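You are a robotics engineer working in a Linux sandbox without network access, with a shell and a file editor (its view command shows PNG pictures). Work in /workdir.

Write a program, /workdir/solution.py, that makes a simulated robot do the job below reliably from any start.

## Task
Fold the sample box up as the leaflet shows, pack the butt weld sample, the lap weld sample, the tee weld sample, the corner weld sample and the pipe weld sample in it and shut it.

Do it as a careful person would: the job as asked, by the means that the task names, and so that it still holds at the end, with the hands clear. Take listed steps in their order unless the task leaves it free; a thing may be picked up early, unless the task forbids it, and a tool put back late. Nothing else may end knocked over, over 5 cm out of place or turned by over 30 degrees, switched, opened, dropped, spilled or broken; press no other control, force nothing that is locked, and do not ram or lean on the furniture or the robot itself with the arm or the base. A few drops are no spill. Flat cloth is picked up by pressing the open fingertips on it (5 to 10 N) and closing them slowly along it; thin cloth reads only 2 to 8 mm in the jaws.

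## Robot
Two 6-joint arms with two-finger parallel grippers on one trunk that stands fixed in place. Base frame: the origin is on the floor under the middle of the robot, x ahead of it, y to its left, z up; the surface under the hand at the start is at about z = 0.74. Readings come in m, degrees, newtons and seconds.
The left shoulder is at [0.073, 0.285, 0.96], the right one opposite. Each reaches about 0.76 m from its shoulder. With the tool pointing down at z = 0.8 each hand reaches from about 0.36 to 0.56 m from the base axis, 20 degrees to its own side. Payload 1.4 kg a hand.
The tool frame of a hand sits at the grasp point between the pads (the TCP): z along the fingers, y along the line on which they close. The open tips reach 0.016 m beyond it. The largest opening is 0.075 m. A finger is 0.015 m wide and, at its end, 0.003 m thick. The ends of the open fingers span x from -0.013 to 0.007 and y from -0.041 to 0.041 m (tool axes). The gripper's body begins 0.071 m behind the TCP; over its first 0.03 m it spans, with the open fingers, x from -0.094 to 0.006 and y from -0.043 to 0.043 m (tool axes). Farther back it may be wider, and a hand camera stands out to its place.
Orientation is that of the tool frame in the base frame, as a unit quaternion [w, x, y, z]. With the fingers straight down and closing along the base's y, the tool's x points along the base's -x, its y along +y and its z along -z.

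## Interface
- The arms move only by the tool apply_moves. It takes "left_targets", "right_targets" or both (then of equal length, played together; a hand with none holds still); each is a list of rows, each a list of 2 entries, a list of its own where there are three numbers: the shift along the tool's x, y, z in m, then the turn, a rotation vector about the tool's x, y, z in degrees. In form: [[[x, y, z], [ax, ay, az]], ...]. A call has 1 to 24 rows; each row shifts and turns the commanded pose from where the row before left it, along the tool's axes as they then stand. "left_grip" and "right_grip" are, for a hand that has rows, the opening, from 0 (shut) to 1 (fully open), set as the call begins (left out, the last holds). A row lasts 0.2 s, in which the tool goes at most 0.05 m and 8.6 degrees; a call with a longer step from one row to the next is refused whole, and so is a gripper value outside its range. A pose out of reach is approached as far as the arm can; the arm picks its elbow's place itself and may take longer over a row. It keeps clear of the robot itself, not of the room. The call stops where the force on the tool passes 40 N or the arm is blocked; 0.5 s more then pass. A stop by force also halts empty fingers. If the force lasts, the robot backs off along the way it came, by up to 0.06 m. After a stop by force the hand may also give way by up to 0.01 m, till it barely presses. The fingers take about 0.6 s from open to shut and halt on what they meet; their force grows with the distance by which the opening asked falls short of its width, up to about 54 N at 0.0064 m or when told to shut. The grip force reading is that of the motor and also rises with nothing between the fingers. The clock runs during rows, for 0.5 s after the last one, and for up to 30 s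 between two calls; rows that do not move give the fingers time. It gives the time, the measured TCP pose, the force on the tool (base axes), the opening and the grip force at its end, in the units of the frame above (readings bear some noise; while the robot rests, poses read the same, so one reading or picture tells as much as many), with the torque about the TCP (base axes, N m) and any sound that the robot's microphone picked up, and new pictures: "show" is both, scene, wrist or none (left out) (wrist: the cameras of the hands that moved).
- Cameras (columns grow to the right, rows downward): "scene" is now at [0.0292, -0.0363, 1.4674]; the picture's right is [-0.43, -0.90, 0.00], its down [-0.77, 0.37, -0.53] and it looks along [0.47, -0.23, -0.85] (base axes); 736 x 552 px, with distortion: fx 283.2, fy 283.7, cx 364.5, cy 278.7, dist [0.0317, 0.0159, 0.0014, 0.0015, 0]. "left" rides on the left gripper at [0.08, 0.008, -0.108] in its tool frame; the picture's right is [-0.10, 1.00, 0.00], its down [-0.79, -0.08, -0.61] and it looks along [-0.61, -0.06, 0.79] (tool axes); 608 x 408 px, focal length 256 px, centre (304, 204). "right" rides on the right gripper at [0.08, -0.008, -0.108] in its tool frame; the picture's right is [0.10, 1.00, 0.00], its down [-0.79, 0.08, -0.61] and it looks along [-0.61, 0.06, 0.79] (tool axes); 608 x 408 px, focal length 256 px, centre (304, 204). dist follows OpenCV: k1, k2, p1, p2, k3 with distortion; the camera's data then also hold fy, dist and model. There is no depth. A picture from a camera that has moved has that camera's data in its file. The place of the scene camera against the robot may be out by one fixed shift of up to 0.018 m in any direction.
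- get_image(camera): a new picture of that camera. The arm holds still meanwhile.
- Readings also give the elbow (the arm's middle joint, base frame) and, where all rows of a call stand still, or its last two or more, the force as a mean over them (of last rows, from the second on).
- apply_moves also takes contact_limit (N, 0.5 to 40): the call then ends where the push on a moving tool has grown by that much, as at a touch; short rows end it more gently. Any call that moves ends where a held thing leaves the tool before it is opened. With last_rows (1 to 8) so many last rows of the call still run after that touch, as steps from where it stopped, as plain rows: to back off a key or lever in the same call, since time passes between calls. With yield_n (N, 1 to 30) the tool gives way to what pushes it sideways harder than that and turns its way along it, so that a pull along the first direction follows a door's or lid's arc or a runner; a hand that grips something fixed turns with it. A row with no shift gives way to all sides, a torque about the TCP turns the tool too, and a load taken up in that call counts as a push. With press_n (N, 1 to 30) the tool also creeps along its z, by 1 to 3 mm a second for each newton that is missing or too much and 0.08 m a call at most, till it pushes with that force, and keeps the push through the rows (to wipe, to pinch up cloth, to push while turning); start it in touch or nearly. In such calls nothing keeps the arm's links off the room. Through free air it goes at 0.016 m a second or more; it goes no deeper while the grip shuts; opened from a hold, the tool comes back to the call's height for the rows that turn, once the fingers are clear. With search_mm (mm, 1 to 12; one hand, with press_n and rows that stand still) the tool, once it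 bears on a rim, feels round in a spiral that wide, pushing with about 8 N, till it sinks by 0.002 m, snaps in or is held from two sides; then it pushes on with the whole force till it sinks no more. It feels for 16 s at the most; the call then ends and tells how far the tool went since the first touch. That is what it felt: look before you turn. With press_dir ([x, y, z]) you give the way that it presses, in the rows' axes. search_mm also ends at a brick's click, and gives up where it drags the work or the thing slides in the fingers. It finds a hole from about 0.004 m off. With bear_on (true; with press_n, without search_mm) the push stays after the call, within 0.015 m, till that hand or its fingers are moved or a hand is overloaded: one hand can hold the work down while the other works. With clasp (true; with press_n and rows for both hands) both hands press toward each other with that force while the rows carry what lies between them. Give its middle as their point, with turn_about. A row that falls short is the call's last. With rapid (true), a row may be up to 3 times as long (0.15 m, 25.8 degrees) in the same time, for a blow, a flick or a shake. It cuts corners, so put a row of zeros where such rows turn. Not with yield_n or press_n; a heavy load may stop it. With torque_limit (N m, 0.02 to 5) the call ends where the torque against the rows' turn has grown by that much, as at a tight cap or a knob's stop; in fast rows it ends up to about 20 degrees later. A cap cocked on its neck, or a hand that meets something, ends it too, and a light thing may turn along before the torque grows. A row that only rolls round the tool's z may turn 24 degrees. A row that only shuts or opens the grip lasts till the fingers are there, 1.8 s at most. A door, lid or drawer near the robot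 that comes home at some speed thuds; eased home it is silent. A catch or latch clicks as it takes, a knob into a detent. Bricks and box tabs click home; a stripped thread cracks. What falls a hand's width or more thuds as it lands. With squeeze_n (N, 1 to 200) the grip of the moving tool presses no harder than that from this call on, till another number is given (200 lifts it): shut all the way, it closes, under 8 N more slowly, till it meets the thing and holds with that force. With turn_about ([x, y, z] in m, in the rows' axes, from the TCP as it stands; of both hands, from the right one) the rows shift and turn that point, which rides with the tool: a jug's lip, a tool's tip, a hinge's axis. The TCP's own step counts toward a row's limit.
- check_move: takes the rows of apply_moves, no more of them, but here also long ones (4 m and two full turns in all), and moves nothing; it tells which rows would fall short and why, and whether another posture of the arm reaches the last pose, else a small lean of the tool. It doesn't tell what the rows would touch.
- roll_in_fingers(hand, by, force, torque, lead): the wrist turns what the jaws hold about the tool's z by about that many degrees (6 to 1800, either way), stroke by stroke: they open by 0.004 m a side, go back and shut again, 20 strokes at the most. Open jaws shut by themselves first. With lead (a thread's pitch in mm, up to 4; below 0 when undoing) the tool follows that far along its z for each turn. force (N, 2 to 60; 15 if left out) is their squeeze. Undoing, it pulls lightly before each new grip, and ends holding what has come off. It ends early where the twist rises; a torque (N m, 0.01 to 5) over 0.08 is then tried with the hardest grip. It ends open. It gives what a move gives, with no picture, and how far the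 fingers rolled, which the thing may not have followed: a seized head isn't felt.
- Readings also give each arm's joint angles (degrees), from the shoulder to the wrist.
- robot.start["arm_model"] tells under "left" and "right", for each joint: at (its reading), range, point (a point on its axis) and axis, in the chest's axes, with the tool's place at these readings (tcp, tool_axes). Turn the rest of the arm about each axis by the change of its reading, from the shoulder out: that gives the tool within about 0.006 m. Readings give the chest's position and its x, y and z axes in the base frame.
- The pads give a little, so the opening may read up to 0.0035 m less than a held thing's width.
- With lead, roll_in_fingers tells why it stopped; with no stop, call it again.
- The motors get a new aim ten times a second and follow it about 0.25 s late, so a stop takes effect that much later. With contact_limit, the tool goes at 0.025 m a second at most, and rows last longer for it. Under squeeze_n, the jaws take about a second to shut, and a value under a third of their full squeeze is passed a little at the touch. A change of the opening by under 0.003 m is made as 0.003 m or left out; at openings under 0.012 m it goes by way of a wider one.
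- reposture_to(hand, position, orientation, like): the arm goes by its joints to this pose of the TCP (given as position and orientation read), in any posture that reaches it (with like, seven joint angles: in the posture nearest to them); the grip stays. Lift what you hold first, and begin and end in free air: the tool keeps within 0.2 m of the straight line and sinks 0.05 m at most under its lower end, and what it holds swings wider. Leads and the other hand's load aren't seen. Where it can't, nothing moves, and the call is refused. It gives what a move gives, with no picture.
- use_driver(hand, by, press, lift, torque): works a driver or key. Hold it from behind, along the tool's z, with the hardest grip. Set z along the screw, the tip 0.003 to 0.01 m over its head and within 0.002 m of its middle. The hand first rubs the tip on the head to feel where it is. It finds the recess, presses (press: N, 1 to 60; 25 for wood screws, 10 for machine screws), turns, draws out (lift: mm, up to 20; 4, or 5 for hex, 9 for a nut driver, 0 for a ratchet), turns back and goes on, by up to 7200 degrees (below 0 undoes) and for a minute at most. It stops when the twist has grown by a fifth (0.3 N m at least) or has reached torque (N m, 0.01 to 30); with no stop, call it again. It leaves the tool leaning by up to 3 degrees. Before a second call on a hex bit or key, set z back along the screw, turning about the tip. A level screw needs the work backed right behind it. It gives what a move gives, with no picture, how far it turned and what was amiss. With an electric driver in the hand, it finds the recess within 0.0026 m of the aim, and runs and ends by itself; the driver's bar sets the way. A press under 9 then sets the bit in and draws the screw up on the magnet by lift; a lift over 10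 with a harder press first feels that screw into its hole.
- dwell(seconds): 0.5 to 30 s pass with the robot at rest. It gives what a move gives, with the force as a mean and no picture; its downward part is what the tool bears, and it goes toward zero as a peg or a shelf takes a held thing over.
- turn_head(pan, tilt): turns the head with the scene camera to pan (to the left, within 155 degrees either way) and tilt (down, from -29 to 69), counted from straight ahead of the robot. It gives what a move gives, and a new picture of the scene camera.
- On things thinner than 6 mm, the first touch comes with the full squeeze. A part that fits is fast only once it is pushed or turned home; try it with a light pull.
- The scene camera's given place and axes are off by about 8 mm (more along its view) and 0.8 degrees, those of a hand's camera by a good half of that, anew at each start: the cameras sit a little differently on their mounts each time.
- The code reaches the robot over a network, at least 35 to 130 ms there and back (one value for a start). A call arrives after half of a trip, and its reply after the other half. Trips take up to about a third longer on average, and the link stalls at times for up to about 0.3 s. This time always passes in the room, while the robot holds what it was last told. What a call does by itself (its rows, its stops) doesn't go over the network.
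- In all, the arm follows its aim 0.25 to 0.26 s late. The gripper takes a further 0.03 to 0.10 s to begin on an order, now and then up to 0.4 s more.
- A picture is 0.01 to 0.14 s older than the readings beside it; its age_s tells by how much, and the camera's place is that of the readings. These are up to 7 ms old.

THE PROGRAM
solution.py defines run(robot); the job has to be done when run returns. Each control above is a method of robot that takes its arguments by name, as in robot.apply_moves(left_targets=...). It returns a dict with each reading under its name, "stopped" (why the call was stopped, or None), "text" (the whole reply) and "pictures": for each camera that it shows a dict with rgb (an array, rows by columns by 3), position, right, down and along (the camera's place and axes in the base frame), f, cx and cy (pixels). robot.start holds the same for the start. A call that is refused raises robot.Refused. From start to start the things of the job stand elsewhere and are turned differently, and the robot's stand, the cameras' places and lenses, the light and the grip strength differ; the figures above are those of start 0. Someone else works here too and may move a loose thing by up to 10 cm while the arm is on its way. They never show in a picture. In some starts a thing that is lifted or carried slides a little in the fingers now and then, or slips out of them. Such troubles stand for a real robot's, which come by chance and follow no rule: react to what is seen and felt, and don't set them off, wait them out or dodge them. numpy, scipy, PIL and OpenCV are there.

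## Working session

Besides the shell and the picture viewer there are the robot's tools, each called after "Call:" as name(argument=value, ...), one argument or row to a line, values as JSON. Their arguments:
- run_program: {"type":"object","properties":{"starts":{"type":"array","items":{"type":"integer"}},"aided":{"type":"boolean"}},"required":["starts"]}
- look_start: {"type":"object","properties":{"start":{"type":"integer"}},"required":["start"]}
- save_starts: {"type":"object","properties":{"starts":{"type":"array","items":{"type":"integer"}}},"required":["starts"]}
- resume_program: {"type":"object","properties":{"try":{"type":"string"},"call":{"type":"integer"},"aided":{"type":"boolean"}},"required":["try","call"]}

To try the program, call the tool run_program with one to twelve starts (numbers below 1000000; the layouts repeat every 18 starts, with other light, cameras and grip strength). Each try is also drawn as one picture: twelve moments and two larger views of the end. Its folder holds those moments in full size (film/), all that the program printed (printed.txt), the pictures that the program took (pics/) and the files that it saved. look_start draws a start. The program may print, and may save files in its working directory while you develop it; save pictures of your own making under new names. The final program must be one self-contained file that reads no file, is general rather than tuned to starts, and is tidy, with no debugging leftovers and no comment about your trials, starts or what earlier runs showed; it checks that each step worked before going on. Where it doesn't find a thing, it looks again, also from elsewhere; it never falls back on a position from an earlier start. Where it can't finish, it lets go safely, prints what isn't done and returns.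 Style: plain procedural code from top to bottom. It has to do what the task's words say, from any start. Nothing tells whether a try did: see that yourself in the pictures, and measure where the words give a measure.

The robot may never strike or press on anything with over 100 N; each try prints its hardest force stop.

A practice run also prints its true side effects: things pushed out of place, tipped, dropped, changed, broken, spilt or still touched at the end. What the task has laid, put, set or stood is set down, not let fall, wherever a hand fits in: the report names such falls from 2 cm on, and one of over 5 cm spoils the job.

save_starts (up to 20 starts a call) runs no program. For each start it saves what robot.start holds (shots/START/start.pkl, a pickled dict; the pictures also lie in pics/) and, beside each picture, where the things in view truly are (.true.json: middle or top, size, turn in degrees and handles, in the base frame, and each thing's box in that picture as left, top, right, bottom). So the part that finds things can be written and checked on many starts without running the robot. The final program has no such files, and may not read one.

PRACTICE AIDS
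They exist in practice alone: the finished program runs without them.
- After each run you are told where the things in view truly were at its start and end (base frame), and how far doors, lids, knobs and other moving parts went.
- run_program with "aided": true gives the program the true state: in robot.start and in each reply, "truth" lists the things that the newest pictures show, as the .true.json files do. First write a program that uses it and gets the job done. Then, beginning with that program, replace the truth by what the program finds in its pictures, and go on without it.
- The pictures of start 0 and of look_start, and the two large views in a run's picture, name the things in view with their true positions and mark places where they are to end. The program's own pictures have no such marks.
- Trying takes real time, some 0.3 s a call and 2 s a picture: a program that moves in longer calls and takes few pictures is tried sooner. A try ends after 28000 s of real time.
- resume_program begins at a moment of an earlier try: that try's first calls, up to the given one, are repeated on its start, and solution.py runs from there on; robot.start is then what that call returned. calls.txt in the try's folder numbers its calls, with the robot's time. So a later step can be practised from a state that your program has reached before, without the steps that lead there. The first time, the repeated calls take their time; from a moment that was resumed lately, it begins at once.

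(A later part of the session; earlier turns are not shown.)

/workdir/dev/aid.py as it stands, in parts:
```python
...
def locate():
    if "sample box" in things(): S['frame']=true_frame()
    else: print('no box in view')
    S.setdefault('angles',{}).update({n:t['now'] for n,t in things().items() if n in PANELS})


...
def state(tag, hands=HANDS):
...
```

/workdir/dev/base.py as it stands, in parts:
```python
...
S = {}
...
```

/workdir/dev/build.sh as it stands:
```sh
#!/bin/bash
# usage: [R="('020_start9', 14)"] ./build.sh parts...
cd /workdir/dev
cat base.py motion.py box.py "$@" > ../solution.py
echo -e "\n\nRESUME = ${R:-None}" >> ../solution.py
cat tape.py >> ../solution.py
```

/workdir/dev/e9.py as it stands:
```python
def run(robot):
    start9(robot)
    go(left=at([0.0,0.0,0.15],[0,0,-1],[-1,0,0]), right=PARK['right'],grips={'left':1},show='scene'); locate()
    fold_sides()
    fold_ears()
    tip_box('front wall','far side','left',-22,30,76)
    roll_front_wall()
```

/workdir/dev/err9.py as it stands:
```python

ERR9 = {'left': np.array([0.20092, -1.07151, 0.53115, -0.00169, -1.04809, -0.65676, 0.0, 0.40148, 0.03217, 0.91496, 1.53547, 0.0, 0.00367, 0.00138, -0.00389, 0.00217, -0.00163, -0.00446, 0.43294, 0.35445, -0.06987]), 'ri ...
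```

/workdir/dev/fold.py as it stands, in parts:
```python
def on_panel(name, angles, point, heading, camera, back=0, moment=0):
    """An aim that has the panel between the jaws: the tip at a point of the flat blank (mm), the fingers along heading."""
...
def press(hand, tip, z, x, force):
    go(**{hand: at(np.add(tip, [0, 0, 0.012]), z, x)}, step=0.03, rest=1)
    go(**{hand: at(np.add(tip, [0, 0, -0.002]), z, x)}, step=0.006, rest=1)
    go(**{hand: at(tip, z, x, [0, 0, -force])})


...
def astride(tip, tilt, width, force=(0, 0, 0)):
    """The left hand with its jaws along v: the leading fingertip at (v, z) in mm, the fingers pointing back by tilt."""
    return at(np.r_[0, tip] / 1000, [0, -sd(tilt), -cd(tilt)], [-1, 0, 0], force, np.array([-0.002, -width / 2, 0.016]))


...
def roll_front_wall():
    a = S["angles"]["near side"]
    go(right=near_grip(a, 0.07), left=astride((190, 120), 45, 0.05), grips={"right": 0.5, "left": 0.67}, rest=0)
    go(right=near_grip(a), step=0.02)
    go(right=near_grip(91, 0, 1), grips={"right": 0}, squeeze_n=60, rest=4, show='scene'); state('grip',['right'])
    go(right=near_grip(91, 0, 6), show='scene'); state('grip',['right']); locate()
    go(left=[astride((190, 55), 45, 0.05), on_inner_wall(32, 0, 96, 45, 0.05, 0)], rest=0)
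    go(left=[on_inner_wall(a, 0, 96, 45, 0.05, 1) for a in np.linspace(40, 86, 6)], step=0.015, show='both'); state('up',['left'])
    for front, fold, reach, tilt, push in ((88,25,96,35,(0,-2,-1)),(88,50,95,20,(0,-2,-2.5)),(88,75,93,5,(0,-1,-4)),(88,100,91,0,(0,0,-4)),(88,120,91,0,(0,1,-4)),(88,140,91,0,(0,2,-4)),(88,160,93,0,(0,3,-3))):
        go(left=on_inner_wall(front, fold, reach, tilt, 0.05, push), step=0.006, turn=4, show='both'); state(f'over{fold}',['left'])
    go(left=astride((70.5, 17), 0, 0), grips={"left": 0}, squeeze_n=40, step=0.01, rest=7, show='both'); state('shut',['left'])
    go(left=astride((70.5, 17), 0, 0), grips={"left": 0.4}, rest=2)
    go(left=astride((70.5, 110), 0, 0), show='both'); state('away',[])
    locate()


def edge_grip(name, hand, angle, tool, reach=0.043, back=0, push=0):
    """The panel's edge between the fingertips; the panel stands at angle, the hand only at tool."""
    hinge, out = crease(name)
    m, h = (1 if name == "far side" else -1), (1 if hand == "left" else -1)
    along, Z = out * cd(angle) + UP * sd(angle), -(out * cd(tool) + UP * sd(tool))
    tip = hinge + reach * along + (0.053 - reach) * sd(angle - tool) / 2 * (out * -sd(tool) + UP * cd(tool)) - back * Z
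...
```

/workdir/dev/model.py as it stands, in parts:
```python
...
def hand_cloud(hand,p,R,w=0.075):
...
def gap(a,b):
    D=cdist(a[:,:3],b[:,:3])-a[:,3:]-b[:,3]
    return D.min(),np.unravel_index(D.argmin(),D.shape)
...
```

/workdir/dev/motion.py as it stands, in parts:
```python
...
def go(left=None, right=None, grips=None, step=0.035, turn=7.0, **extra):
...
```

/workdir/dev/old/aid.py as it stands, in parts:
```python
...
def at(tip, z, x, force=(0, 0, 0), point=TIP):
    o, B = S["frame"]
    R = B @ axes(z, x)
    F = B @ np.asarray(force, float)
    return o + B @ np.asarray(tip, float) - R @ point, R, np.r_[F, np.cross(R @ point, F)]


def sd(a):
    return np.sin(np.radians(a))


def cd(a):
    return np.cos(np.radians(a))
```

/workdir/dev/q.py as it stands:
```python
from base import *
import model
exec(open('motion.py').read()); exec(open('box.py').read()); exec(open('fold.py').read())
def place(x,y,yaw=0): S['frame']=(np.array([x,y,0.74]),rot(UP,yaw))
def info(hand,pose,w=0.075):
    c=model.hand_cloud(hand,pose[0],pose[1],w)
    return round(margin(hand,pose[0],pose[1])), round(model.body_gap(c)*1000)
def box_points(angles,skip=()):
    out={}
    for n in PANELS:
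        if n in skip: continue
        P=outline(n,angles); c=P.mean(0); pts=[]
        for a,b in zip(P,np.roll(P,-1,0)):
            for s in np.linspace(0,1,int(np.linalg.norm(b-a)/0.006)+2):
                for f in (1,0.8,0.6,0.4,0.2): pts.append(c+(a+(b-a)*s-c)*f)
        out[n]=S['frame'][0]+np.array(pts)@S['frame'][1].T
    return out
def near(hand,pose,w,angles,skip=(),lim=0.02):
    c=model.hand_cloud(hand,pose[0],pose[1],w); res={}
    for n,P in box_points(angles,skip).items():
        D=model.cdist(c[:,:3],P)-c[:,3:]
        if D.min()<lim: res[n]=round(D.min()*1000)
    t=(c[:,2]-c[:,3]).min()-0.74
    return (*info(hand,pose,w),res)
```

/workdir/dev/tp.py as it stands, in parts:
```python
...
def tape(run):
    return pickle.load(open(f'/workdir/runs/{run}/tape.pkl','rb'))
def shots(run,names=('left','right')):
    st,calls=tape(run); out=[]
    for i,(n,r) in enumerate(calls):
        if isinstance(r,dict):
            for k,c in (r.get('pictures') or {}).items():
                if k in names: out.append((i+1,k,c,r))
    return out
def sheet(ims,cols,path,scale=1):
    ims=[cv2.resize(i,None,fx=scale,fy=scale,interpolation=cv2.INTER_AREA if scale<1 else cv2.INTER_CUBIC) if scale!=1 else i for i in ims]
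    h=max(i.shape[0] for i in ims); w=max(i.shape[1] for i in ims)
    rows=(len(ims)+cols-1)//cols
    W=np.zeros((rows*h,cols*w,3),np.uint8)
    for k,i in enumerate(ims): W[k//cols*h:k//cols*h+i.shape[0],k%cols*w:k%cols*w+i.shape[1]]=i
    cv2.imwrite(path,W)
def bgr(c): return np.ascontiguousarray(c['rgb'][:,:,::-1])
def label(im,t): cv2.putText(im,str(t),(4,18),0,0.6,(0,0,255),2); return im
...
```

View /workdir/v/a.png

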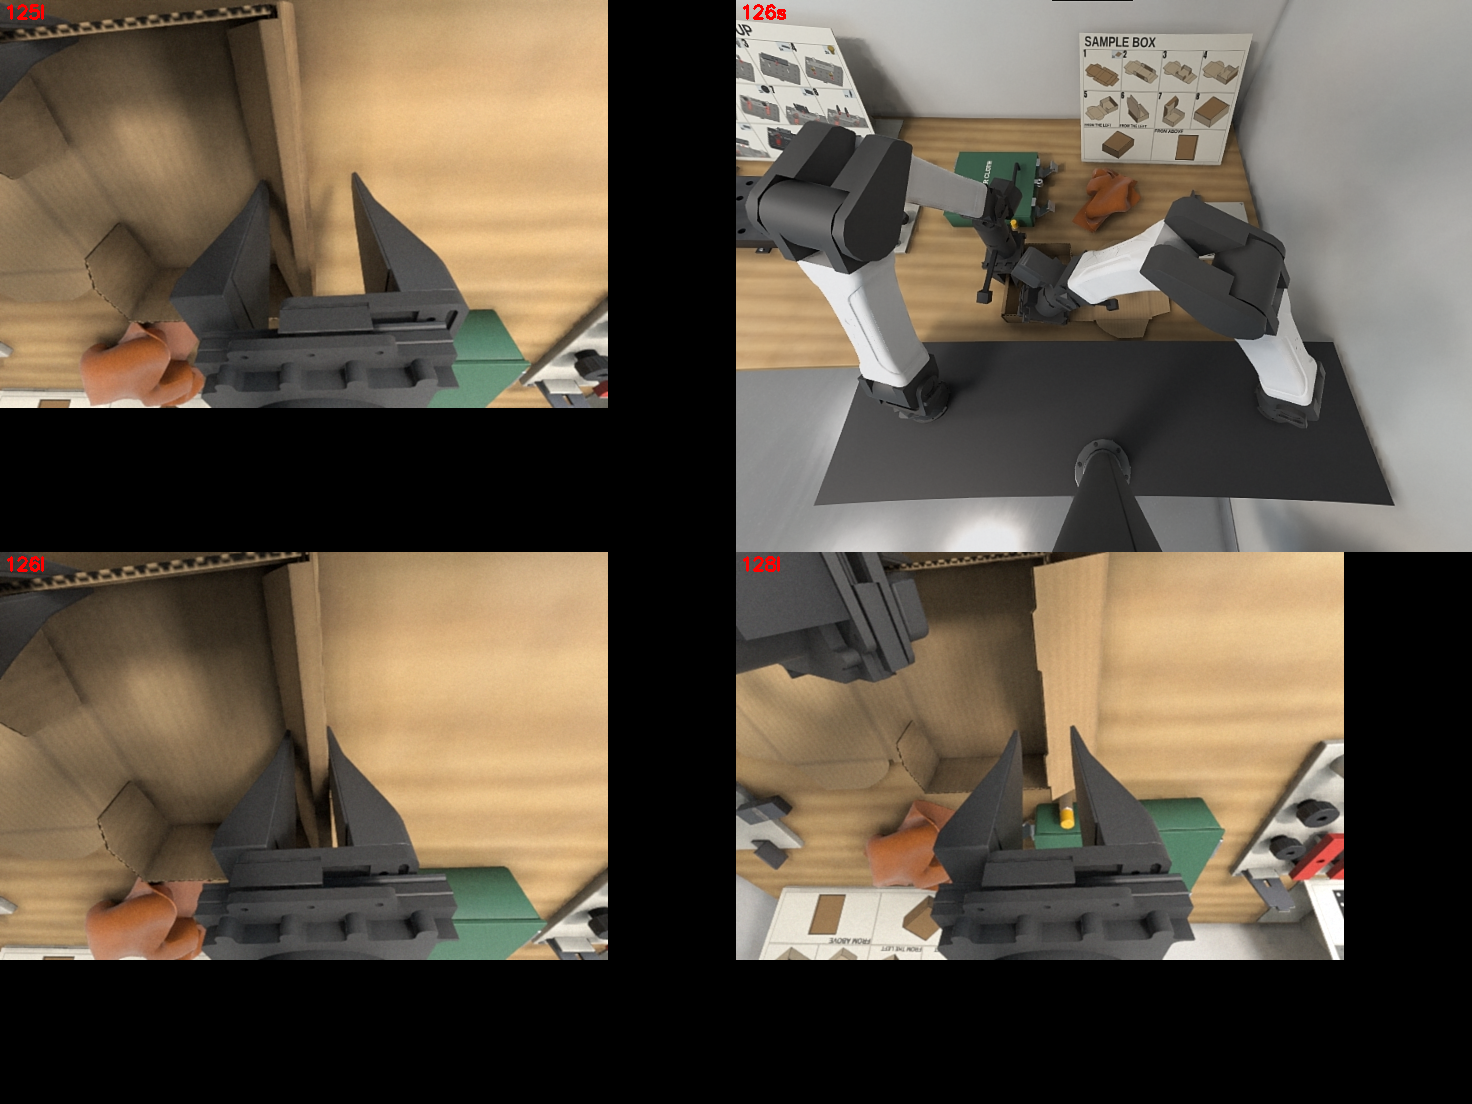

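```bash
cd /workdir/dev; cat > t3.py <<'E'
from q import *
place(0.33,0.145)
ang={'far side':84,'near side':90,'far front ear':85,'far back ear':85,'near front ear':85,'near back ear':85,'front wall':40}
L=[astride((54,12),t,0.02) for t in (0,-5,-10,-15)]
for lean in (30,40):
  for along in (-30,-8,10):
        g=on_panel('near side',{'near side':91},(-110,along),lean,-1)
        c=model.hand_cloud('right',g[0],g[1],0.003)
        print(lean,along,near('right',g,0.003,ang,skip=('near side',)),[round(1000*model.gap(c,model.hand_cloud('left',l[0]+[du,0,0],l[1],0.02))[0]) for du in (0,0.02) for l in L])
E
python3 t3.py; python3 - <<'E'
s=open('/workdir/dev/fold.py').read()
s=s.replace("""    go(left=astride((70.5, 17), 0, 0), grips={"left": 0}, squeeze_n=40, step=0.01, rest=7, show='both'); state('shut',['left'])
    go(left=astride((70.5, 17), 0, 0), grips={"left": 0.4}, rest=2)""","""    go(left=astride((50, 11), -8, 0.05, (0, 3, 0)), step=0.005, turn=3, show='both'); state('low',['left'])
    go(left=astride((62, 11), -8, 0.016), grips={"left": 0}, squeeze_n=60, step=0.01, rest=7, show='both'); state('shut',['left'])
    go(left=astride((66, 13), 0, 0.009), step=0.005, turn=3, show='both'); state('flat',['left'])
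    go(left=astride((66, 11), 0, 0.009), grips={"left": 0.4}, rest=2)""")
open('/workdir/dev/fold.py','w').write(s)
E
R="('035_start9',125)" ./build.sh aid.py err9.py fold.py e9.py
```

```text
30 -30 (68, 43, {'base': 16, 'near back ear': 14}) [37, 26, 16, 5, 37, 26, 15, 5]
30 -8 (74, 43, {'base': 16}) [15, 5, -4, -11, 15, 5, -5, -12]
30 10 (75, 43, {'base': 16}) [-1, -9, -14, -16, -2, -10, -17, -19]
40 -30 (57, 43, {'base': 16, 'near back ear': 5}) [54, 45, 34, 23, 55, 44, 34, 23]
40 -8 (62, 43, {'base': 16}) [34, 23, 12, 1, 33, 22, 12, 1]
40 10 (67, 43, {'base': 16}) [16, 5, -5, -14, 15, 5, -6, -16]
```

Call:
resume_program(
  try="035_start9",
  call=125,
  aided=true,
)

```text
start 9: the program ran to its end; ended at 290 s after 5 calls; force stops 0; side effects: lab box right side is still touched; picture: runs/037_start9/film.png
truly, at the start (base frame, m): sample box middle [0.332, 0.153, 0.741], turned 178.0 degrees; butt weld sample middle [0.486, -0.196, 0.754], turned 4.0 degrees; sample box inside top [0.331, 0.151, 0.743], turned 178.0 degrees; lap weld sample middle [0.457, -0.309, 0.758], turned 74.0 degrees; tee weld sample middle [0.312, -0.214, 0.752], turned -38.0 degrees; corner weld sample middle [0.583, -0.265, 0.762], turned -3.0 degrees; pipe weld sample middle [0.293, -0.288, 0.752], turned 67.0 degrees; sample box lid flap middle [0.319, -0.134, 0.741], turned to 0.0 degrees (shut 90.0, open 0.0); sample box right back ear middle [0.209, 0.058, 0.741], turned to 0.0 degrees (shut 90.0, open 0.0); sample box back wall middle [0.327, 0.052, 0.741], turned to -0.0 degrees (shut 90.0, open 0.0); sample box right lid wing middle [0.216, -0.042, 0.741], turned to 0.0 degrees (shut 90.0, open 0.0); sample box right side middle [0.214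, 0.158, 0.741], turned to -0.0 degrees (shut 90.0, open 0.0); sample box lid middle [0.323, -0.043, 0.741], turned to 0.0 degrees (shut 90.0, open 0.0); sample box left back ear middle [0.445, 0.048, 0.741], turned to 0.0 degrees (shut 90.0, open 0.0); sample box left lid wing middle [0.43, -0.051, 0.741], turned to 0.0 degrees (shut 90.0, open 0.0); sample box right front ear middle [0.218, 0.258, 0.741], turned to -0.0 degrees (shut 90.0, open 0.0)
truly, at the end (base frame, m): sample box middle [0.33, 0.145, 0.741], turned 180.0 degrees; butt weld sample middle [0.486, -0.196, 0.754], turned 4.0 degrees; sample box inside top [0.33, 0.143, 0.743], turned 180.0 degrees; corner weld sample middle [0.583, -0.265, 0.762], turned -3.0 degrees; sample box right side middle [0.239, 0.146, 0.768], turned to 89.8 degrees (shut 90.0, open 0.0); sample box right back ear middle [0.267, 0.071, 0.768], turned to 83.3 degrees (shut 90.0, open 0.0); sample box inner wall middle [0.331, 0.224, 0.796], turned to 61.4 degrees (shut 90.0, open 0.0); sample box wall top middle [0.331, 0.251, 0.787], turned to 53.1 degrees (shut 90.0, open 0.0); sample box front wall middle [0.331, 0.235, 0.763], turned to 52.1 degrees (shut 90.0, open 0.0); sample box right front ear middle [0.269, 0.218, 0.768], turned to 87.2 degrees (shut 90.0, open 0.0); sample box back wall middle [0.33, 0.044, 0.742], turned to 1.4 degrees (shut 90.0, open 0.0); sample box left front ear middle [0.395, 0.218, 0.77], turned to 84.2 degrees (shut 90.0, open 0.0); sample box left side middle [0.424, 0.144, 0.768], turned to 85.9 degrees (shut 90.0, open 0.0); sample box left back ear middle [0.394, 0.07, 0.77], turned to 82.7 degrees (shut 90.0, open 0.0); sample box right lid wing middle [0.222, -0.054, 0.743],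 turned to 0.7 degrees (shut 90.0, open 0.0); locking pin middle [0.488, 0.225, 0.769], turned 0.0 degrees
truly, parts that move: sample box lid flap turns from 90 (shut) to 0 (open) degrees: 0 at the start, 0 to 0 on the way, 0 at the end; sample box right back ear turns from 90 (shut) to 0 (open) degrees: 0 at the start, 0 to 83.3 on the way, 83.3 at the end; sample box back wall turns from 90 (shut) to 0 (open) degrees: -0 at the start, -0 to 2.1 on the way, 1.4 at the end; sample box right lid wing turns from 90 (shut) to 0 (open) degrees: 0 at the start, 0 to 0.7 on the way, 0.7 at the end; sample box right side turns from 90 (shut) to 0 (open) degrees: -0 at the start, -0 to 90 on the way, 89.8 at the end; sample box lid turns from 90 (shut) to 0 (open) degrees: 0 at the start, -1.1 to 0 on the way, -1.1 at the end; sample box left back ear turns from 90 (shut) to 0 (open) degrees: 0 at the start, 0 to 82.9 on the way, 82.7 at the end; sample box left lid wing turns from 90 (shut) to 0 (open) degrees: 0 at the start, 0 to 0 on the way, 0 at the end
=========== resumed at 125
[over160] #125 t=280.9 box=[330 146 741] yaw=0 tilt=0 | backW=2  Fbe=83  Ffe=91  Fside=90  frontW=90  innerW=56  Nbe=83  Nfe=90  Nside=90  top=97
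      l tip=[-3.1 76.9 24.4] aim=[-2. 79. 25.] rot=[-0.6  0.5  0.1] F=[ 1.  -2.9  4.5] w=0.0503 m=54
[low] #126 t=283.1 box=[330 146 741] yaw=0 tilt=0 | backW=2  Fbe=83  Ffe=90  Fside=90  frontW=90  innerW=60  Nbe=83  Nfe=90  Nside=90  top=97
      l tip=[-4.  73.9 17.2] aim=[-2. 75. 14.] rot=[-0.   0.7 -0.1] F=[-2.1 -1.5  3.2] w=0.0503 m=54
[shut] #127 t=285.3 box=[331 144 742] yaw=-1 tilt=0 | backW=2  Fbe=83  Ffe=90  Fside=90  frontW=90  innerW=112  Nbe=83  Nfe=90  Nside=90  top=68
      l tip=[-0.2 67.3 15.7] aim=[-2. 70. 12.] rot=[-1.8  0.6 -0.8] F=[0.7 7.3 5.2] w=0.0102 m=55
[flat] #128 t=286.9 box=[330 145 741] yaw=0 tilt=0 | backW=2  Fbe=83  Ffe=90  Fside=90  frontW=90  innerW=113  Nbe=83  Nfe=90  Nside=90  top=67
      l tip=[-2.4 69.  14.9] aim=[-2. 70. 13.] rot=[ 0.1  0.1 -0.3] F=[ 1.9 -1.6  1.5] w=0.0085 m=54
[away] #130 t=289.9 box=[330 145 741] yaw=0 tilt=0 | Fbe=83  Ffe=84  Fside=86  frontW=52  innerW=61  Nbe=83  Nfe=87  Nside=90  top=53
```

```bash
cd /workdir/dev; python3 - <<'E'
s=open('/workdir/dev/fold.py').read()
s=s.replace("""    go(left=astride((66, 11), 0, 0.009), grips={"left": 0.4}, rest=2)""","""    go(left=astride((66, 13), 0, 0.009), grips={"left": 0}, squeeze_n=8, rest=4, show='both'); state('ease',['left'])
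    go(left=astride((66, 5), 0, 0.009, (0, 0, -10)), step=0.002, show='both'); state('slide',['left'])
    go(left=astride((66, 6), 0, 0.009), grips={"left": 0.4}, rest=2, show='both'); state('open',['left'])""")
open('/workdir/dev/fold.py','w').write(s)
E
R="('037_start9',128)" ./build.sh aid.py err9.py fold.py e9.py
```

```text
(no output)
```

Call:
resume_program(
  try="037_start9",
  call=128,
  aided=true,
)

```text
start 9: the program ran to its end; ended at 294 s after 4 calls; force stops 1, the hardest at 40 N; side effects: lab box right side is still touched; picture: runs/038_start9/film.png
truly, at the start (base frame, m): sample box middle [0.332, 0.153, 0.741], turned 178.0 degrees; butt weld sample middle [0.486, -0.196, 0.754], turned 4.0 degrees; sample box inside top [0.331, 0.151, 0.743], turned 178.0 degrees; lap weld sample middle [0.457, -0.309, 0.758], turned 74.0 degrees; tee weld sample middle [0.312, -0.214, 0.752], turned -38.0 degrees; corner weld sample middle [0.583, -0.265, 0.762], turned -3.0 degrees; pipe weld sample middle [0.293, -0.288, 0.752], turned 67.0 degrees; sample box lid flap middle [0.319, -0.134, 0.741], turned to 0.0 degrees (shut 90.0, open 0.0); sample box right back ear middle [0.209, 0.058, 0.741], turned to 0.0 degrees (shut 90.0, open 0.0); sample box back wall middle [0.327, 0.052, 0.741], turned to -0.0 degrees (shut 90.0, open 0.0); sample box right lid wing middle [0.216, -0.042, 0.741], turned to 0.0 degrees (shut 90.0, open 0.0); sample box right side middle [0.214, 0.158, 0.741], turned to -0.0 degrees (shut 90.0, open 0.0); sample box lid middle [0.323, -0.043, 0.741], turned to 0.0 degrees (shut 90.0, open 0.0); sample box left back ear middle [0.445, 0.048, 0.741], turned to 0.0 degrees (shut 90.0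, open 0.0); sample box left lid wing middle [0.43, -0.051, 0.741], turned to 0.0 degrees (shut 90.0, open 0.0); sample box right front ear middle [0.218, 0.258, 0.741], turned to -0.0 degrees (shut 90.0, open 0.0)
truly, at the end (base frame, m): sample box middle [0.332, 0.148, 0.743], turned 180.0 degrees; butt weld sample middle [0.486, -0.196, 0.754], turned 4.0 degrees; sample box inside top [0.332, 0.146, 0.744], turned 180.0 degrees; corner weld sample middle [0.583, -0.265, 0.762], turned -3.0 degrees; sample box right side middle [0.24, 0.148, 0.77], turned to 89.3 degrees (shut 90.0, open 0.0); sample box right back ear middle [0.269, 0.074, 0.769], turned to 83.3 degrees (shut 90.0, open 0.0); sample box inner wall middle [0.333, 0.227, 0.798], turned to 63.7 degrees (shut 90.0, open 0.0); sample box wall top middle [0.333, 0.253, 0.79], turned to 52.1 degrees (shut 90.0, open 0.0); sample box front wall middle [0.333, 0.238, 0.765], turned to 52.2 degrees (shut 90.0, open 0.0); sample box right front ear middle [0.27, 0.22, 0.771], turned to 86.8 degrees (shut 90.0, open 0.0); sample box back wall middle [0.332, 0.047, 0.742], turned to 1.7 degrees (shut 90.0, open 0.0); sample box left front ear middle [0.396, 0.221, 0.772], turned to 84.8 degrees (shut 90.0, open 0.0); sample box left side middle [0.425, 0.147, 0.769], turned to 86.7 degrees (shut 90.0, open 0.0); sample box left back ear middle [0.396, 0.073, 0.77], turned to 82.7 degrees (shut 90.0, open 0.0); sample box right lid wing middle [0.224, -0.051, 0.742], turned to 0.7 degrees (shut 90.0, open 0.0); locking pin middle [0.488, 0.225, 0.769], turned 0.0 degrees
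truly, parts that move: sample box lid flap turns from 90 (shut) to 0 (open) degrees: 0 at the start, 0 to 0 on the way, 0 at the end; sample box right back ear turns from 90 (shut) to 0 (open) degrees: 0 at the start, 0 to 83.3 on the way, 83.3 at the end; sample box back wall turns from 90 (shut) to 0 (open) degrees: -0 at the start, -0 to 2.1 on the way, 1.7 at the end; sample box right lid wing turns from 90 (shut) to 0 (open) degrees: 0 at the start, 0 to 0.7 on the way, 0.7 at the end; sample box right side turns from 90 (shut) to 0 (open) degrees: -0 at the start, -0 to 90 on the way, 89.3 at the end; sample box lid turns from 90 (shut) to 0 (open) degrees: 0 at the start, -1.1 to 0 on the way, -1.1 at the end; sample box left back ear turns from 90 (shut) to 0 (open) degrees: 0 at the start, 0 to 82.9 on the way, 82.7 at the end; sample box left lid wing turns from 90 (shut) to 0 (open) degrees: 0 at the start, 0 to 0 on the way, 0 at the end
=========== resumed at 128
[flat] #128 t=286.9 box=[330 145 741] yaw=0 tilt=0 | backW=2  Fbe=83  Ffe=90  Fside=90  frontW=90  innerW=113  Nbe=83  Nfe=90  Nside=90  top=67
      l tip=[-2.4 69.  14.9] aim=[-2. 70. 13.] rot=[ 0.1  0.1 -0.3] F=[ 1.9 -1.6  1.5] w=0.0085 m=54
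[ease] #129 t=289.2 box=[330 145 741] yaw=0 tilt=0 | backW=2  Fbe=83  Ffe=90  Fside=90  frontW=90  innerW=113  Nbe=83  Nfe=90  Nside=90  top=67
      l tip=[-2.1 69.1 14.6] aim=[-2. 70. 13.] rot=[ 0.1 -0.  -0.3] F=[ 1.9 -1.5  2.6] w=0.0085 m=54
[slide] #130 t=291.2 box=[330 145 741] yaw=0 tilt=0 | backW=2  Fbe=83  Ffe=90  Fside=90  frontW=90  innerW=113  Nbe=83  Nfe=90  Nside=90  top=67
      l tip=[-2.7 70.  13.4] aim=[-2. 70.  5.] rot=[ 0.2  0.2 -0.2] F=[-1.1 -0.1 20.6] w=0.0085 m=53
!! stopped in row 2 (left hand): the force on the tool passed its limit at 40 N (the readings are from after the stop); the commanded pose is now the measured one []
[open] #131 t=292.0 box=[330 145 741] yaw=0 tilt=0 | backW=2  Fbe=83  Ffe=90  Fside=90  frontW=89  innerW=98  Nbe=83  Nfe=90  Nside=90  top=70 || stopped in row 2 (left hand): the force on the tool passed its limit at 40 N (the readings are from after the 
      l tip=[-3.  69.3  3.3] aim=[-3. 69.  3.] rot=[0. 0. 0.] F=[0.2 0.1 5.9] w=0.0296 m=54
[away] #132 t=293.9 box=[332 148 743] yaw=0 tilt=1 | backW=2  Fbe=83  Ffe=85  Fside=87  frontW=52  innerW=64  Nbe=83  Nfe=87  Nside=89  top=52
```

```bash
cd /workdir/dev; python3 - <<'E'
from tp import *
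st,calls=tape('038_start9')
for i in range(125,132):
    r=calls[i][1]; print(i+1,r['left_width'],r['left_finger_force'],[l for l in r['text'].split('\n') if not l.startswith(('left_','right_','chest','head','time'))])
    for t in r.get('truth',[]):
        if t['name'] in ('sample box inner wall','sample box front wall','sample box wall top'): print('    ',t['name'],t['centre'],t['pivot'],t['now'])
E
python3 tp.py 038_start9 128l 131l; ls ../start0/pics; python3 tp.py 024_start9
```

```text
126 0.0503 1.1 ["left joints allow a turn about the tool's z of: [80.0, -100.0]"]
     sample box front wall [0.33, 0.22, 0.768] [0.33, 0.22, 0.742] 89.7
     sample box inner wall [0.33, 0.203, 0.77] [0.33, 0.213, 0.794] 60.5
     sample box wall top [0.33, 0.217, 0.794] [0.33, 0.22, 0.795] 96.9
127 0.0102 44.2 ["left joints allow a turn about the tool's z of: [80.0, -100.0]"]
     sample box inner wall [0.333, 0.211, 0.772] [0.333, 0.211, 0.798] 112.2
     sample box front wall [0.333, 0.217, 0.769] [0.333, 0.218, 0.742] 90.5
     sample box wall top [0.333, 0.214, 0.797] [0.333, 0.217, 0.795] 67.7
128 0.0085 35.3 ["left joints allow a turn about the tool's z of: [140.0, -50.0]"]
     sample box inner wall [0.33, 0.213, 0.771] [0.33, 0.213, 0.797] 113.3
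     sample box front wall [0.33, 0.219, 0.768] [0.33, 0.219, 0.742] 90.1
     sample box wall top [0.33, 0.216, 0.796] [0.33, 0.219, 0.795] 66.7
129 0.0085 35.8 ["left joints allow a turn about the tool's z of: [140.0, -50.0]"]
     sample box inner wall [0.33, 0.213, 0.771] [0.33, 0.213, 0.797] 113.3
     sample box front wall [0.33, 0.219, 0.768] [0.33, 0.219, 0.742] 90.1
     sample box wall top [0.33, 0.216, 0.796] [0.33, 0.219, 0.795] 66.7
130 0.0085 34.8 ["left joints allow a turn about the tool's z of: [140.0, -100.0]"]
     sample box inner wall [0.33, 0.213, 0.771] [0.33, 0.213, 0.797] 113.2
     sample box front wall [0.33, 0.219, 0.768] [0.33, 0.219, 0.741] 90.1
     sample box wall top [0.33, 0.216, 0.796] [0.33, 0.219, 0.794] 66.8
131 0.0296 0.0 ["left joints allow a turn about the tool's z of: [60.0, -100.0]", 'stops so far: 1, the hardest at 40 N', 'stopped in row 2 (left hand): the force on the tool passed its limit at 40 N (the readings are from after the stop); the commanded pose is now the measured one']
     sample box front wall [0.33, 0.22, 0.768] [0.33, 0.219, 0.741] 89.0
     sample box inner wall [0.33, 0.208, 0.771] [0.33, 0.214, 0.797] 98.3
     sample box wall top [0.33, 0.217, 0.796] [0.33, 0.22, 0.794] 70.5
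132 0.0296 0.1 ["left joints allow a turn about the tool's z of: [70.0, -30.0]", 'stops so far: 1, the hardest at 40 N']
     sample box inner wall [0.333, 0.227, 0.798] [0.333, 0.252, 0.793] 63.7
     sample box wall top [0.333, 0.253, 0.79] [0.333, 0.254, 0.786] 52.1
     sample box front wall [0.333, 0.238, 0.765] [0.332, 0.222, 0.744] 52.2
000_left.json
000_left.png
000_right.json
000_right.png
000_scene.json
000_scene.png
1s 2s 3l 4l 5l 6l 7l 8l 9l 10l 11l 12l 13l 14l 16r 17r 18r 19r 20r 21r 22r 23r 24r 25r 26r 27r 28s
```

```bash
cd /workdir/dev; python3 - <<'E'
s=open('/workdir/dev/fold.py').read()
i=s.index("""    go(left=astride((66, 13), 0, 0.009), grips={"left": 0}, squeeze_n=8"""); j=s.index("    go(left=astride((70.5, 110)")
s=s[:i]+"""    go(left=astride((66, 13), 0, 0.009), grips={"left": 0.125}, rest=5, show='both'); state('ease',['left'])
    go(left=astride((66, 6), 0, 0.009), step=0.002, show='both'); state('slide',['left'])
    go(left=astride((66, 8), 0, 0.009), grips={"left": 0.17}, rest=5, show='both'); state('ease2',['left'])
    go(left=astride((66, 8), 0, 0.009), grips={"left": 0.3}, rest=2, show='both'); state('open',['left'])
"""+s[j:]
open('/workdir/dev/fold.py','w').write(s)
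E
R="('037_start9',128)" ./build.sh aid.py err9.py fold.py e9.py
```

```text
(no output)
```

Call:
resume_program(
  try="037_start9",
  call=128,
  aided=true,
)

```text
start 9: the program ran to its end; ended at 296 s after 5 calls; force stops 0; side effects: lab box right side is still touched; picture: runs/039_start9/film.png
truly, at the start (base frame, m): sample box middle [0.332, 0.153, 0.741], turned 178.0 degrees; butt weld sample middle [0.486, -0.196, 0.754], turned 4.0 degrees; sample box inside top [0.331, 0.151, 0.743], turned 178.0 degrees; lap weld sample middle [0.457, -0.309, 0.758], turned 74.0 degrees; tee weld sample middle [0.312, -0.214, 0.752], turned -38.0 degrees; corner weld sample middle [0.583, -0.265, 0.762], turned -3.0 degrees; pipe weld sample middle [0.293, -0.288, 0.752], turned 67.0 degrees; sample box lid flap middle [0.319, -0.134, 0.741], turned to 0.0 degrees (shut 90.0, open 0.0); sample box right back ear middle [0.209, 0.058, 0.741], turned to 0.0 degrees (shut 90.0, open 0.0); sample box back wall middle [0.327, 0.052, 0.741], turned to -0.0 degrees (shut 90.0, open 0.0); sample box right lid wing middle [0.216, -0.042, 0.741], turned to 0.0 degrees (shut 90.0, open 0.0); sample box right side middle [0.214, 0.158, 0.741], turned to -0.0 degrees (shut 90.0, open 0.0); sample box lid middle [0.323, -0.043, 0.741], turned to 0.0 degrees (shut 90.0, open 0.0); sample box left back ear middle [0.445, 0.048, 0.741], turned to 0.0 degrees (shut 90.0, open 0.0); sample box left lid wing middle [0.43, -0.051, 0.741], turned to 0.0 degrees (shut 90.0, open 0.0); sample box right front ear middle [0.218, 0.258, 0.741], turned to -0.0 degrees (shut 90.0, open 0.0)
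truly, at the end (base frame, m): sample box middle [0.33, 0.146, 0.741], turned 180.0 degrees; butt weld sample middle [0.486, -0.196, 0.754], turned 4.0 degrees; sample box inside top [0.33, 0.144, 0.743], turned 180.0 degrees; corner weld sample middle [0.583, -0.265, 0.762], turned -3.0 degrees; sample box right side middle [0.238, 0.146, 0.768], turned to 90.0 degrees (shut 90.0, open 0.0); sample box right back ear middle [0.267, 0.072, 0.768], turned to 83.3 degrees (shut 90.0, open 0.0); sample box wall top middle [0.33, 0.217, 0.796], turned to 69.6 degrees (shut 90.0, open 0.0); sample box inner wall middle [0.33, 0.213, 0.771], turned to 108.7 degrees (shut 90.0, open 0.0); sample box front wall middle [0.33, 0.22, 0.768], turned to 89.8 degrees (shut 90.0, open 0.0); sample box right front ear middle [0.268, 0.217, 0.768], turned to 89.6 degrees (shut 90.0, open 0.0); sample box back wall middle [0.33, 0.045, 0.742], turned to 2.1 degrees (shut 90.0, open 0.0); sample box left front ear middle [0.393, 0.217, 0.769], turned to 89.6 degrees (shut 90.0, open 0.0); sample box left side middle [0.422, 0.146, 0.768], turned to 88.4 degrees (shut 90.0, open 0.0); sample box left back ear middle [0.393, 0.071, 0.769], turned to 82.7 degrees (shut 90.0, open 0.0); sample box right lid wing middle [0.222, -0.054, 0.745], turned to 0.7 degrees (shut 90.0, open 0.0); locking pin middle [0.488, 0.225, 0.769], turned 0.0 degrees
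truly, parts that move: sample box lid flap turns from 90 (shut) to 0 (open) degrees: 0 at the start, 0 to 0 on the way, 0 at the end; sample box right back ear turns from 90 (shut) to 0 (open) degrees: 0 at the start, 0 to 83.3 on the way, 83.3 at the end; sample box back wall turns from 90 (shut) to 0 (open) degrees: -0 at the start, -0 to 2.1 on the way, 2.1 at the end; sample box right lid wing turns from 90 (shut) to 0 (open) degrees: 0 at the start, 0 to 0.7 on the way, 0.7 at the end; sample box right side turns from 90 (shut) to 0 (open) degrees: -0 at the start, -0 to 90 on the way, 90 at the end; sample box lid turns from 90 (shut) to 0 (open) degrees: 0 at the start, -1.1 to 0 on the way, -1.1 at the end; sample box left back ear turns from 90 (shut) to 0 (open) degrees: 0 at the start, 0 to 82.9 on the way, 82.7 at the end; sample box left lid wing turns from 90 (shut) to 0 (open) degrees: 0 at the start, 0 to 0 on the way, 0 at the end
=========== resumed at 128
[flat] #128 t=286.9 box=[330 145 741] yaw=0 tilt=0 | backW=2  Fbe=83  Ffe=90  Fside=90  frontW=90  innerW=113  Nbe=83  Nfe=90  Nside=90  top=67
      l tip=[-2.4 69.  14.9] aim=[-2. 70. 13.] rot=[ 0.1  0.1 -0.3] F=[ 1.9 -1.6  1.5] w=0.0085 m=54
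[ease] #129 t=289.8 box=[330 145 741] yaw=0 tilt=0 | backW=2  Fbe=83  Ffe=90  Fside=88  frontW=90  innerW=109  Nbe=83  Nfe=90  Nside=90  top=70
      l tip=[-2.6 68.8 14.5] aim=[-2. 70. 13.] rot=[-0.5 -0.  -0.3] F=[-0.1 -0.3  0.1] w=0.0129 m=54
[slide] #130 t=291.6 box=[330 146 741] yaw=0 tilt=0 | backW=2  Fbe=83  Ffe=90  Fside=88  frontW=90  innerW=109  Nbe=83  Nfe=90  Nside=90  top=71
      l tip=[-6.3 69.4  5.2] aim=[-2. 70.  6.] rot=[-0.5  1.1 -0.3] F=[-0.2 -1.3  3.1] w=0.0088 m=53
[ease2] #131 t=293.4 box=[330 146 741] yaw=0 tilt=0 | backW=2  Fbe=83  Ffe=90  Fside=88  frontW=90  innerW=109  Nbe=83  Nfe=90  Nside=90  top=70
      l tip=[-6.4 69.3  5.9] aim=[-2. 70.  8.] rot=[-0.5  1.1 -0.5] F=[ 1.  -0.5  0.1] w=0.0129 m=53
[open] #132 t=294.8 box=[330 146 741] yaw=0 tilt=0 | backW=2  Fbe=83  Ffe=90  Fside=88  frontW=90  innerW=109  Nbe=83  Nfe=90  Nside=90  top=70
      l tip=[-5.8 69.4  6.7] aim=[-2. 70.  8.] rot=[-0.5  1.  -0.3] F=[ 0.2 -0.3 -1.5] w=0.0228 m=53
[away] #133 t=296.4 box=[330 146 741] yaw=0 tilt=0 | backW=2  Fbe=83  Ffe=90  Fside=88  frontW=90  innerW=109  Nbe=83  Nfe=90  Nside=90  top=70
```

```bash
cd /workdir/dev; python3 - <<'E'
s=open('/workdir/dev/fold.py').read()
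s=s.replace("""    go(left=astride((70.5, 110), 0, 0), show='both'); state('away',[])
""","""    go(left=astride((70.5, 110), 0, 0), show='both'); state('away',[])
    locate()
    Z = [0, -sd(12), -cd(12)]
    go(left=at([0, 0.069, 0.09], Z, [0, 1, 0]), grips={"left": 1}, rest=0)
    press("left", [0, 0.069, 0.058], Z, [0, 1, 0], 8); S['last']=S['robot'].dwell(seconds=0.5); state('p8',['left'])
    for f in (14,20,26):
        go(left=at([0, 0.069, 0.056], Z, [0, 1, 0], [0, 0, -f]), show='both'); state(f'p{f}',['left'])
    go(left=at([0, 0.069, 0.11], Z, [0, 1, 0]), show='both'); state('away',[])
""")
open('/workdir/dev/fold.py','w').write(s)
E
R="('039_start9',133)" ./build.sh aid.py err9.py fold.py e9.py
```

```text
(no output)
```

Call:
resume_program(
  try="039_start9",
  call=133,
  aided=true,
)

```text
start 9: the program ran to its end; ended at 312 s after 9 calls; force stops 0; side effects: lab box right side is still touched; picture: runs/040_start9/film.png
truly, at the start (base frame, m): sample box middle [0.332, 0.153, 0.741], turned 178.0 degrees; butt weld sample middle [0.486, -0.196, 0.754], turned 4.0 degrees; sample box inside top [0.331, 0.151, 0.743], turned 178.0 degrees; lap weld sample middle [0.457, -0.309, 0.758], turned 74.0 degrees; tee weld sample middle [0.312, -0.214, 0.752], turned -38.0 degrees; corner weld sample middle [0.583, -0.265, 0.762], turned -3.0 degrees; pipe weld sample middle [0.293, -0.288, 0.752], turned 67.0 degrees; sample box lid flap middle [0.319, -0.134, 0.741], turned to 0.0 degrees (shut 90.0, open 0.0); sample box right back ear middle [0.209, 0.058, 0.741], turned to 0.0 degrees (shut 90.0, open 0.0); sample box back wall middle [0.327, 0.052, 0.741], turned to -0.0 degrees (shut 90.0, open 0.0); sample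 box right lid wing middle [0.216, -0.042, 0.741], turned to 0.0 degrees (shut 90.0, open 0.0); sample box right side middle [0.214, 0.158, 0.741], turned to -0.0 degrees (shut 90.0, open 0.0); sample box lid middle [0.323, -0.043, 0.741], turned to 0.0 degrees (shut 90.0, open 0.0); sample box left back ear middle [0.445, 0.048, 0.741], turned to 0.0 degrees (shut 90.0, open 0.0); sample box left lid wing middle [0.43, -0.051, 0.741], turned to 0.0 degrees (shut 90.0, open 0.0); sample box right front ear middle [0.218, 0.258, 0.741], turned to -0.0 degrees (shut 90.0, open 0.0)
truly, at the end (base frame, m): sample box middle [0.329, 0.145, 0.742], turned 180.0 degrees; sample box inside top [0.329, 0.143, 0.743], turned 180.0 degrees; tee weld sample middle [0.31, -0.221, 0.752], turned -28.0 degrees; corner weld sample middle [0.583, -0.265, 0.762], turned -3.0 degrees; pipe weld sample middle [0.293, -0.288, 0.752], turned 67.0 degrees; sample box right side middle [0.238, 0.145, 0.768], turned to 90.0 degrees (shut 90.0, open 0.0); sample box wall top middle [0.33, 0.216, 0.796], turned to 70.0 degrees (shut 90.0, open 0.0); sample box right back ear middle [0.267, 0.071, 0.768], turned to 83.3 degrees (shut 90.0, open 0.0); sample box inner wall middle [0.33, 0.212, 0.771], turned to 107.2 degrees (shut 90.0, open 0.0); sample box front wall middle [0.33, 0.219, 0.768], turned to 89.7 degrees (shut 90.0, open 0.0); sample box left front ear middle [0.393, 0.216, 0.769], turned to 89.6 degrees (shut 90.0, open 0.0); sample box back wall middle [0.329, 0.044, 0.742], turned to 2.1 degrees (shut 90.0, open 0.0); sample box left side middle [0.422, 0.145, 0.768], turned to 88.3 degrees (shut 90.0, open 0.0); sample box left back ear middle [0.392, 0.07, 0.769], turned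 to 82.7 degrees (shut 90.0, open 0.0); sample box right lid wing middle [0.221, -0.054, 0.745], turned to 0.7 degrees (shut 90.0, open 0.0); locking pin middle [0.488, 0.225, 0.769], turned 0.0 degrees
truly, parts that move: sample box lid flap turns from 90 (shut) to 0 (open) degrees: 0 at the start, 0 to 0 on the way, 0 at the end; sample box right back ear turns from 90 (shut) to 0 (open) degrees: 0 at the start, 0 to 83.3 on the way, 83.3 at the end; sample box back wall turns from 90 (shut) to 0 (open) degrees: -0 at the start, -0 to 2.1 on the way, 2.1 at the end; sample box right lid wing turns from 90 (shut) to 0 (open) degrees: 0 at the start, 0 to 0.7 on the way, 0.7 at the end; sample box right side turns from 90 (shut) to 0 (open) degrees: -0 at the start, -0 to 90 on the way, 90 at the end; sample box lid turns from 90 (shut) to 0 (open) degrees: 0 at the start, -1.1 to 0 on the way, -1.1 at the end; sample box left back ear turns from 90 (shut) to 0 (open) degrees: 0 at the start, 0 to 82.9 on the way, 82.7 at the end; sample box left lid wing turns from 90 (shut) to 0 (open) degrees: 0 at the start, 0 to 0 on the way, 0 at the end
=========== resumed at 133
[away] #133 t=296.4 box=[330 146 741] yaw=0 tilt=0 | backW=2  Fbe=83  Ffe=90  Fside=88  frontW=90  innerW=109  Nbe=83  Nfe=90  Nside=90  top=70
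!! stopped in row 10 (left hand): the arm was blocked (arm near the other arm); the commanded pose is now the measured one []
[p8] #138 t=305.5 box=[330 145 741] yaw=0 tilt=0 | backW=2  Fbe=83  Ffe=90  Fside=88  frontW=90  innerW=108  Nbe=83  Nfe=90  Nside=90  top=70
      l tip=[-3.4 66.6 61.7] aim=[ 0. 69. 58.] rot=[-1.8  1.8  2.1] F=[ 2.9  4.  13. ] w=0.0745 m=46
[p14] #139 t=306.9 box=[330 145 741] yaw=0 tilt=0 | backW=2  Fbe=83  Ffe=90  Fside=88  frontW=90  innerW=108  Nbe=83  Nside=90  top=70
      l tip=[-5.1 65.4 59.6] aim=[ 0. 69. 56.] rot=[-2.9  2.3  2.5] F=[ 4.8  6.3 20. ] w=0.0745 m=46
[p20] #140 t=308.3 box=[329 145 741] yaw=0 tilt=0 | backW=2  Fbe=83  Ffe=90  Fside=88  frontW=90  innerW=108  Nbe=83  Nside=90  top=70
      l tip=[-8.4 65.3 57.5] aim=[ 0. 69. 56.] rot=[-3.4  3.1  2.9] F=[ 3.3  7.6 24.6] w=0.0745 m=46
[p26] #141 t=309.7 box=[329 145 741] yaw=0 tilt=0 | backW=2  Fbe=83  Ffe=90  Fside=88  frontW=90  innerW=107  Nbe=83  Nside=90  top=70
      l tip=[-10.4  65.8  54.6] aim=[ 0. 69. 56.] rot=[-3.2  3.7  2.8] F=[ 4.5  6.6 27.7] w=0.0745 m=46
!! None ['left hand out of reach, approached as far as the arm can: row 6 (row 6: the arm would meet the other arm; short by 0.008 m and 1.0 degrees)']
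[away] #142 t=311.5 box=[329 145 742] yaw=0 tilt=0 | backW=2  Fbe=83  Ffe=90  Fside=88  frontW=90  innerW=107  Nbe=83  Nside=90  top=70 || left hand out of reach, approached as far as the arm can: row 6 (row 6: the arm would meet the other arm; shor
```

```bash
cd /workdir/dev; python3 - <<'E'
from tp import *
sh=shots('040_start9',('left','right','scene'))
ims=[]
for i,k,c,r in sh:
    if (i,k) in ((133,'left'),(142,'left'),(132,'left'),(141,'left')):
        ims.append(label(bgr(c),f'{i}{k[0]}'))
sheet(ims,2,'/workdir/v/a.png',1.5)
st,calls=tape('040_start9')
import re
for i,(n,r) in enumerate(calls):
    if isinstance(r,dict) and re.search('click|sound|heard|thud',r['text']): print(i+1,[l for l in r['text'].split('\n') if re.search('click|sound|heard|thud',l)])
print(calls[-1][1].keys())
E
```

```text
dict_keys(['stopped', 'text', 'time_s', 'left_position', 'left_orientation', 'left_wrist_force', 'left_torque', 'left_width', 'left_finger_force', 'left_joint angles', 'left_elbow', 'left hand out of reach, approached as far as the arm can', 'right_position', 'right_orientation', 'right_wrist_force', 'right_torque', 'right_width', 'right_finger_force', 'right_joint angles', 'right_elbow', "left joints allow a turn about the tool's z of", 'chest position', 'chest axes', 'head pan, tilt', 'stops so far', 'truth', 'pictures'])
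```

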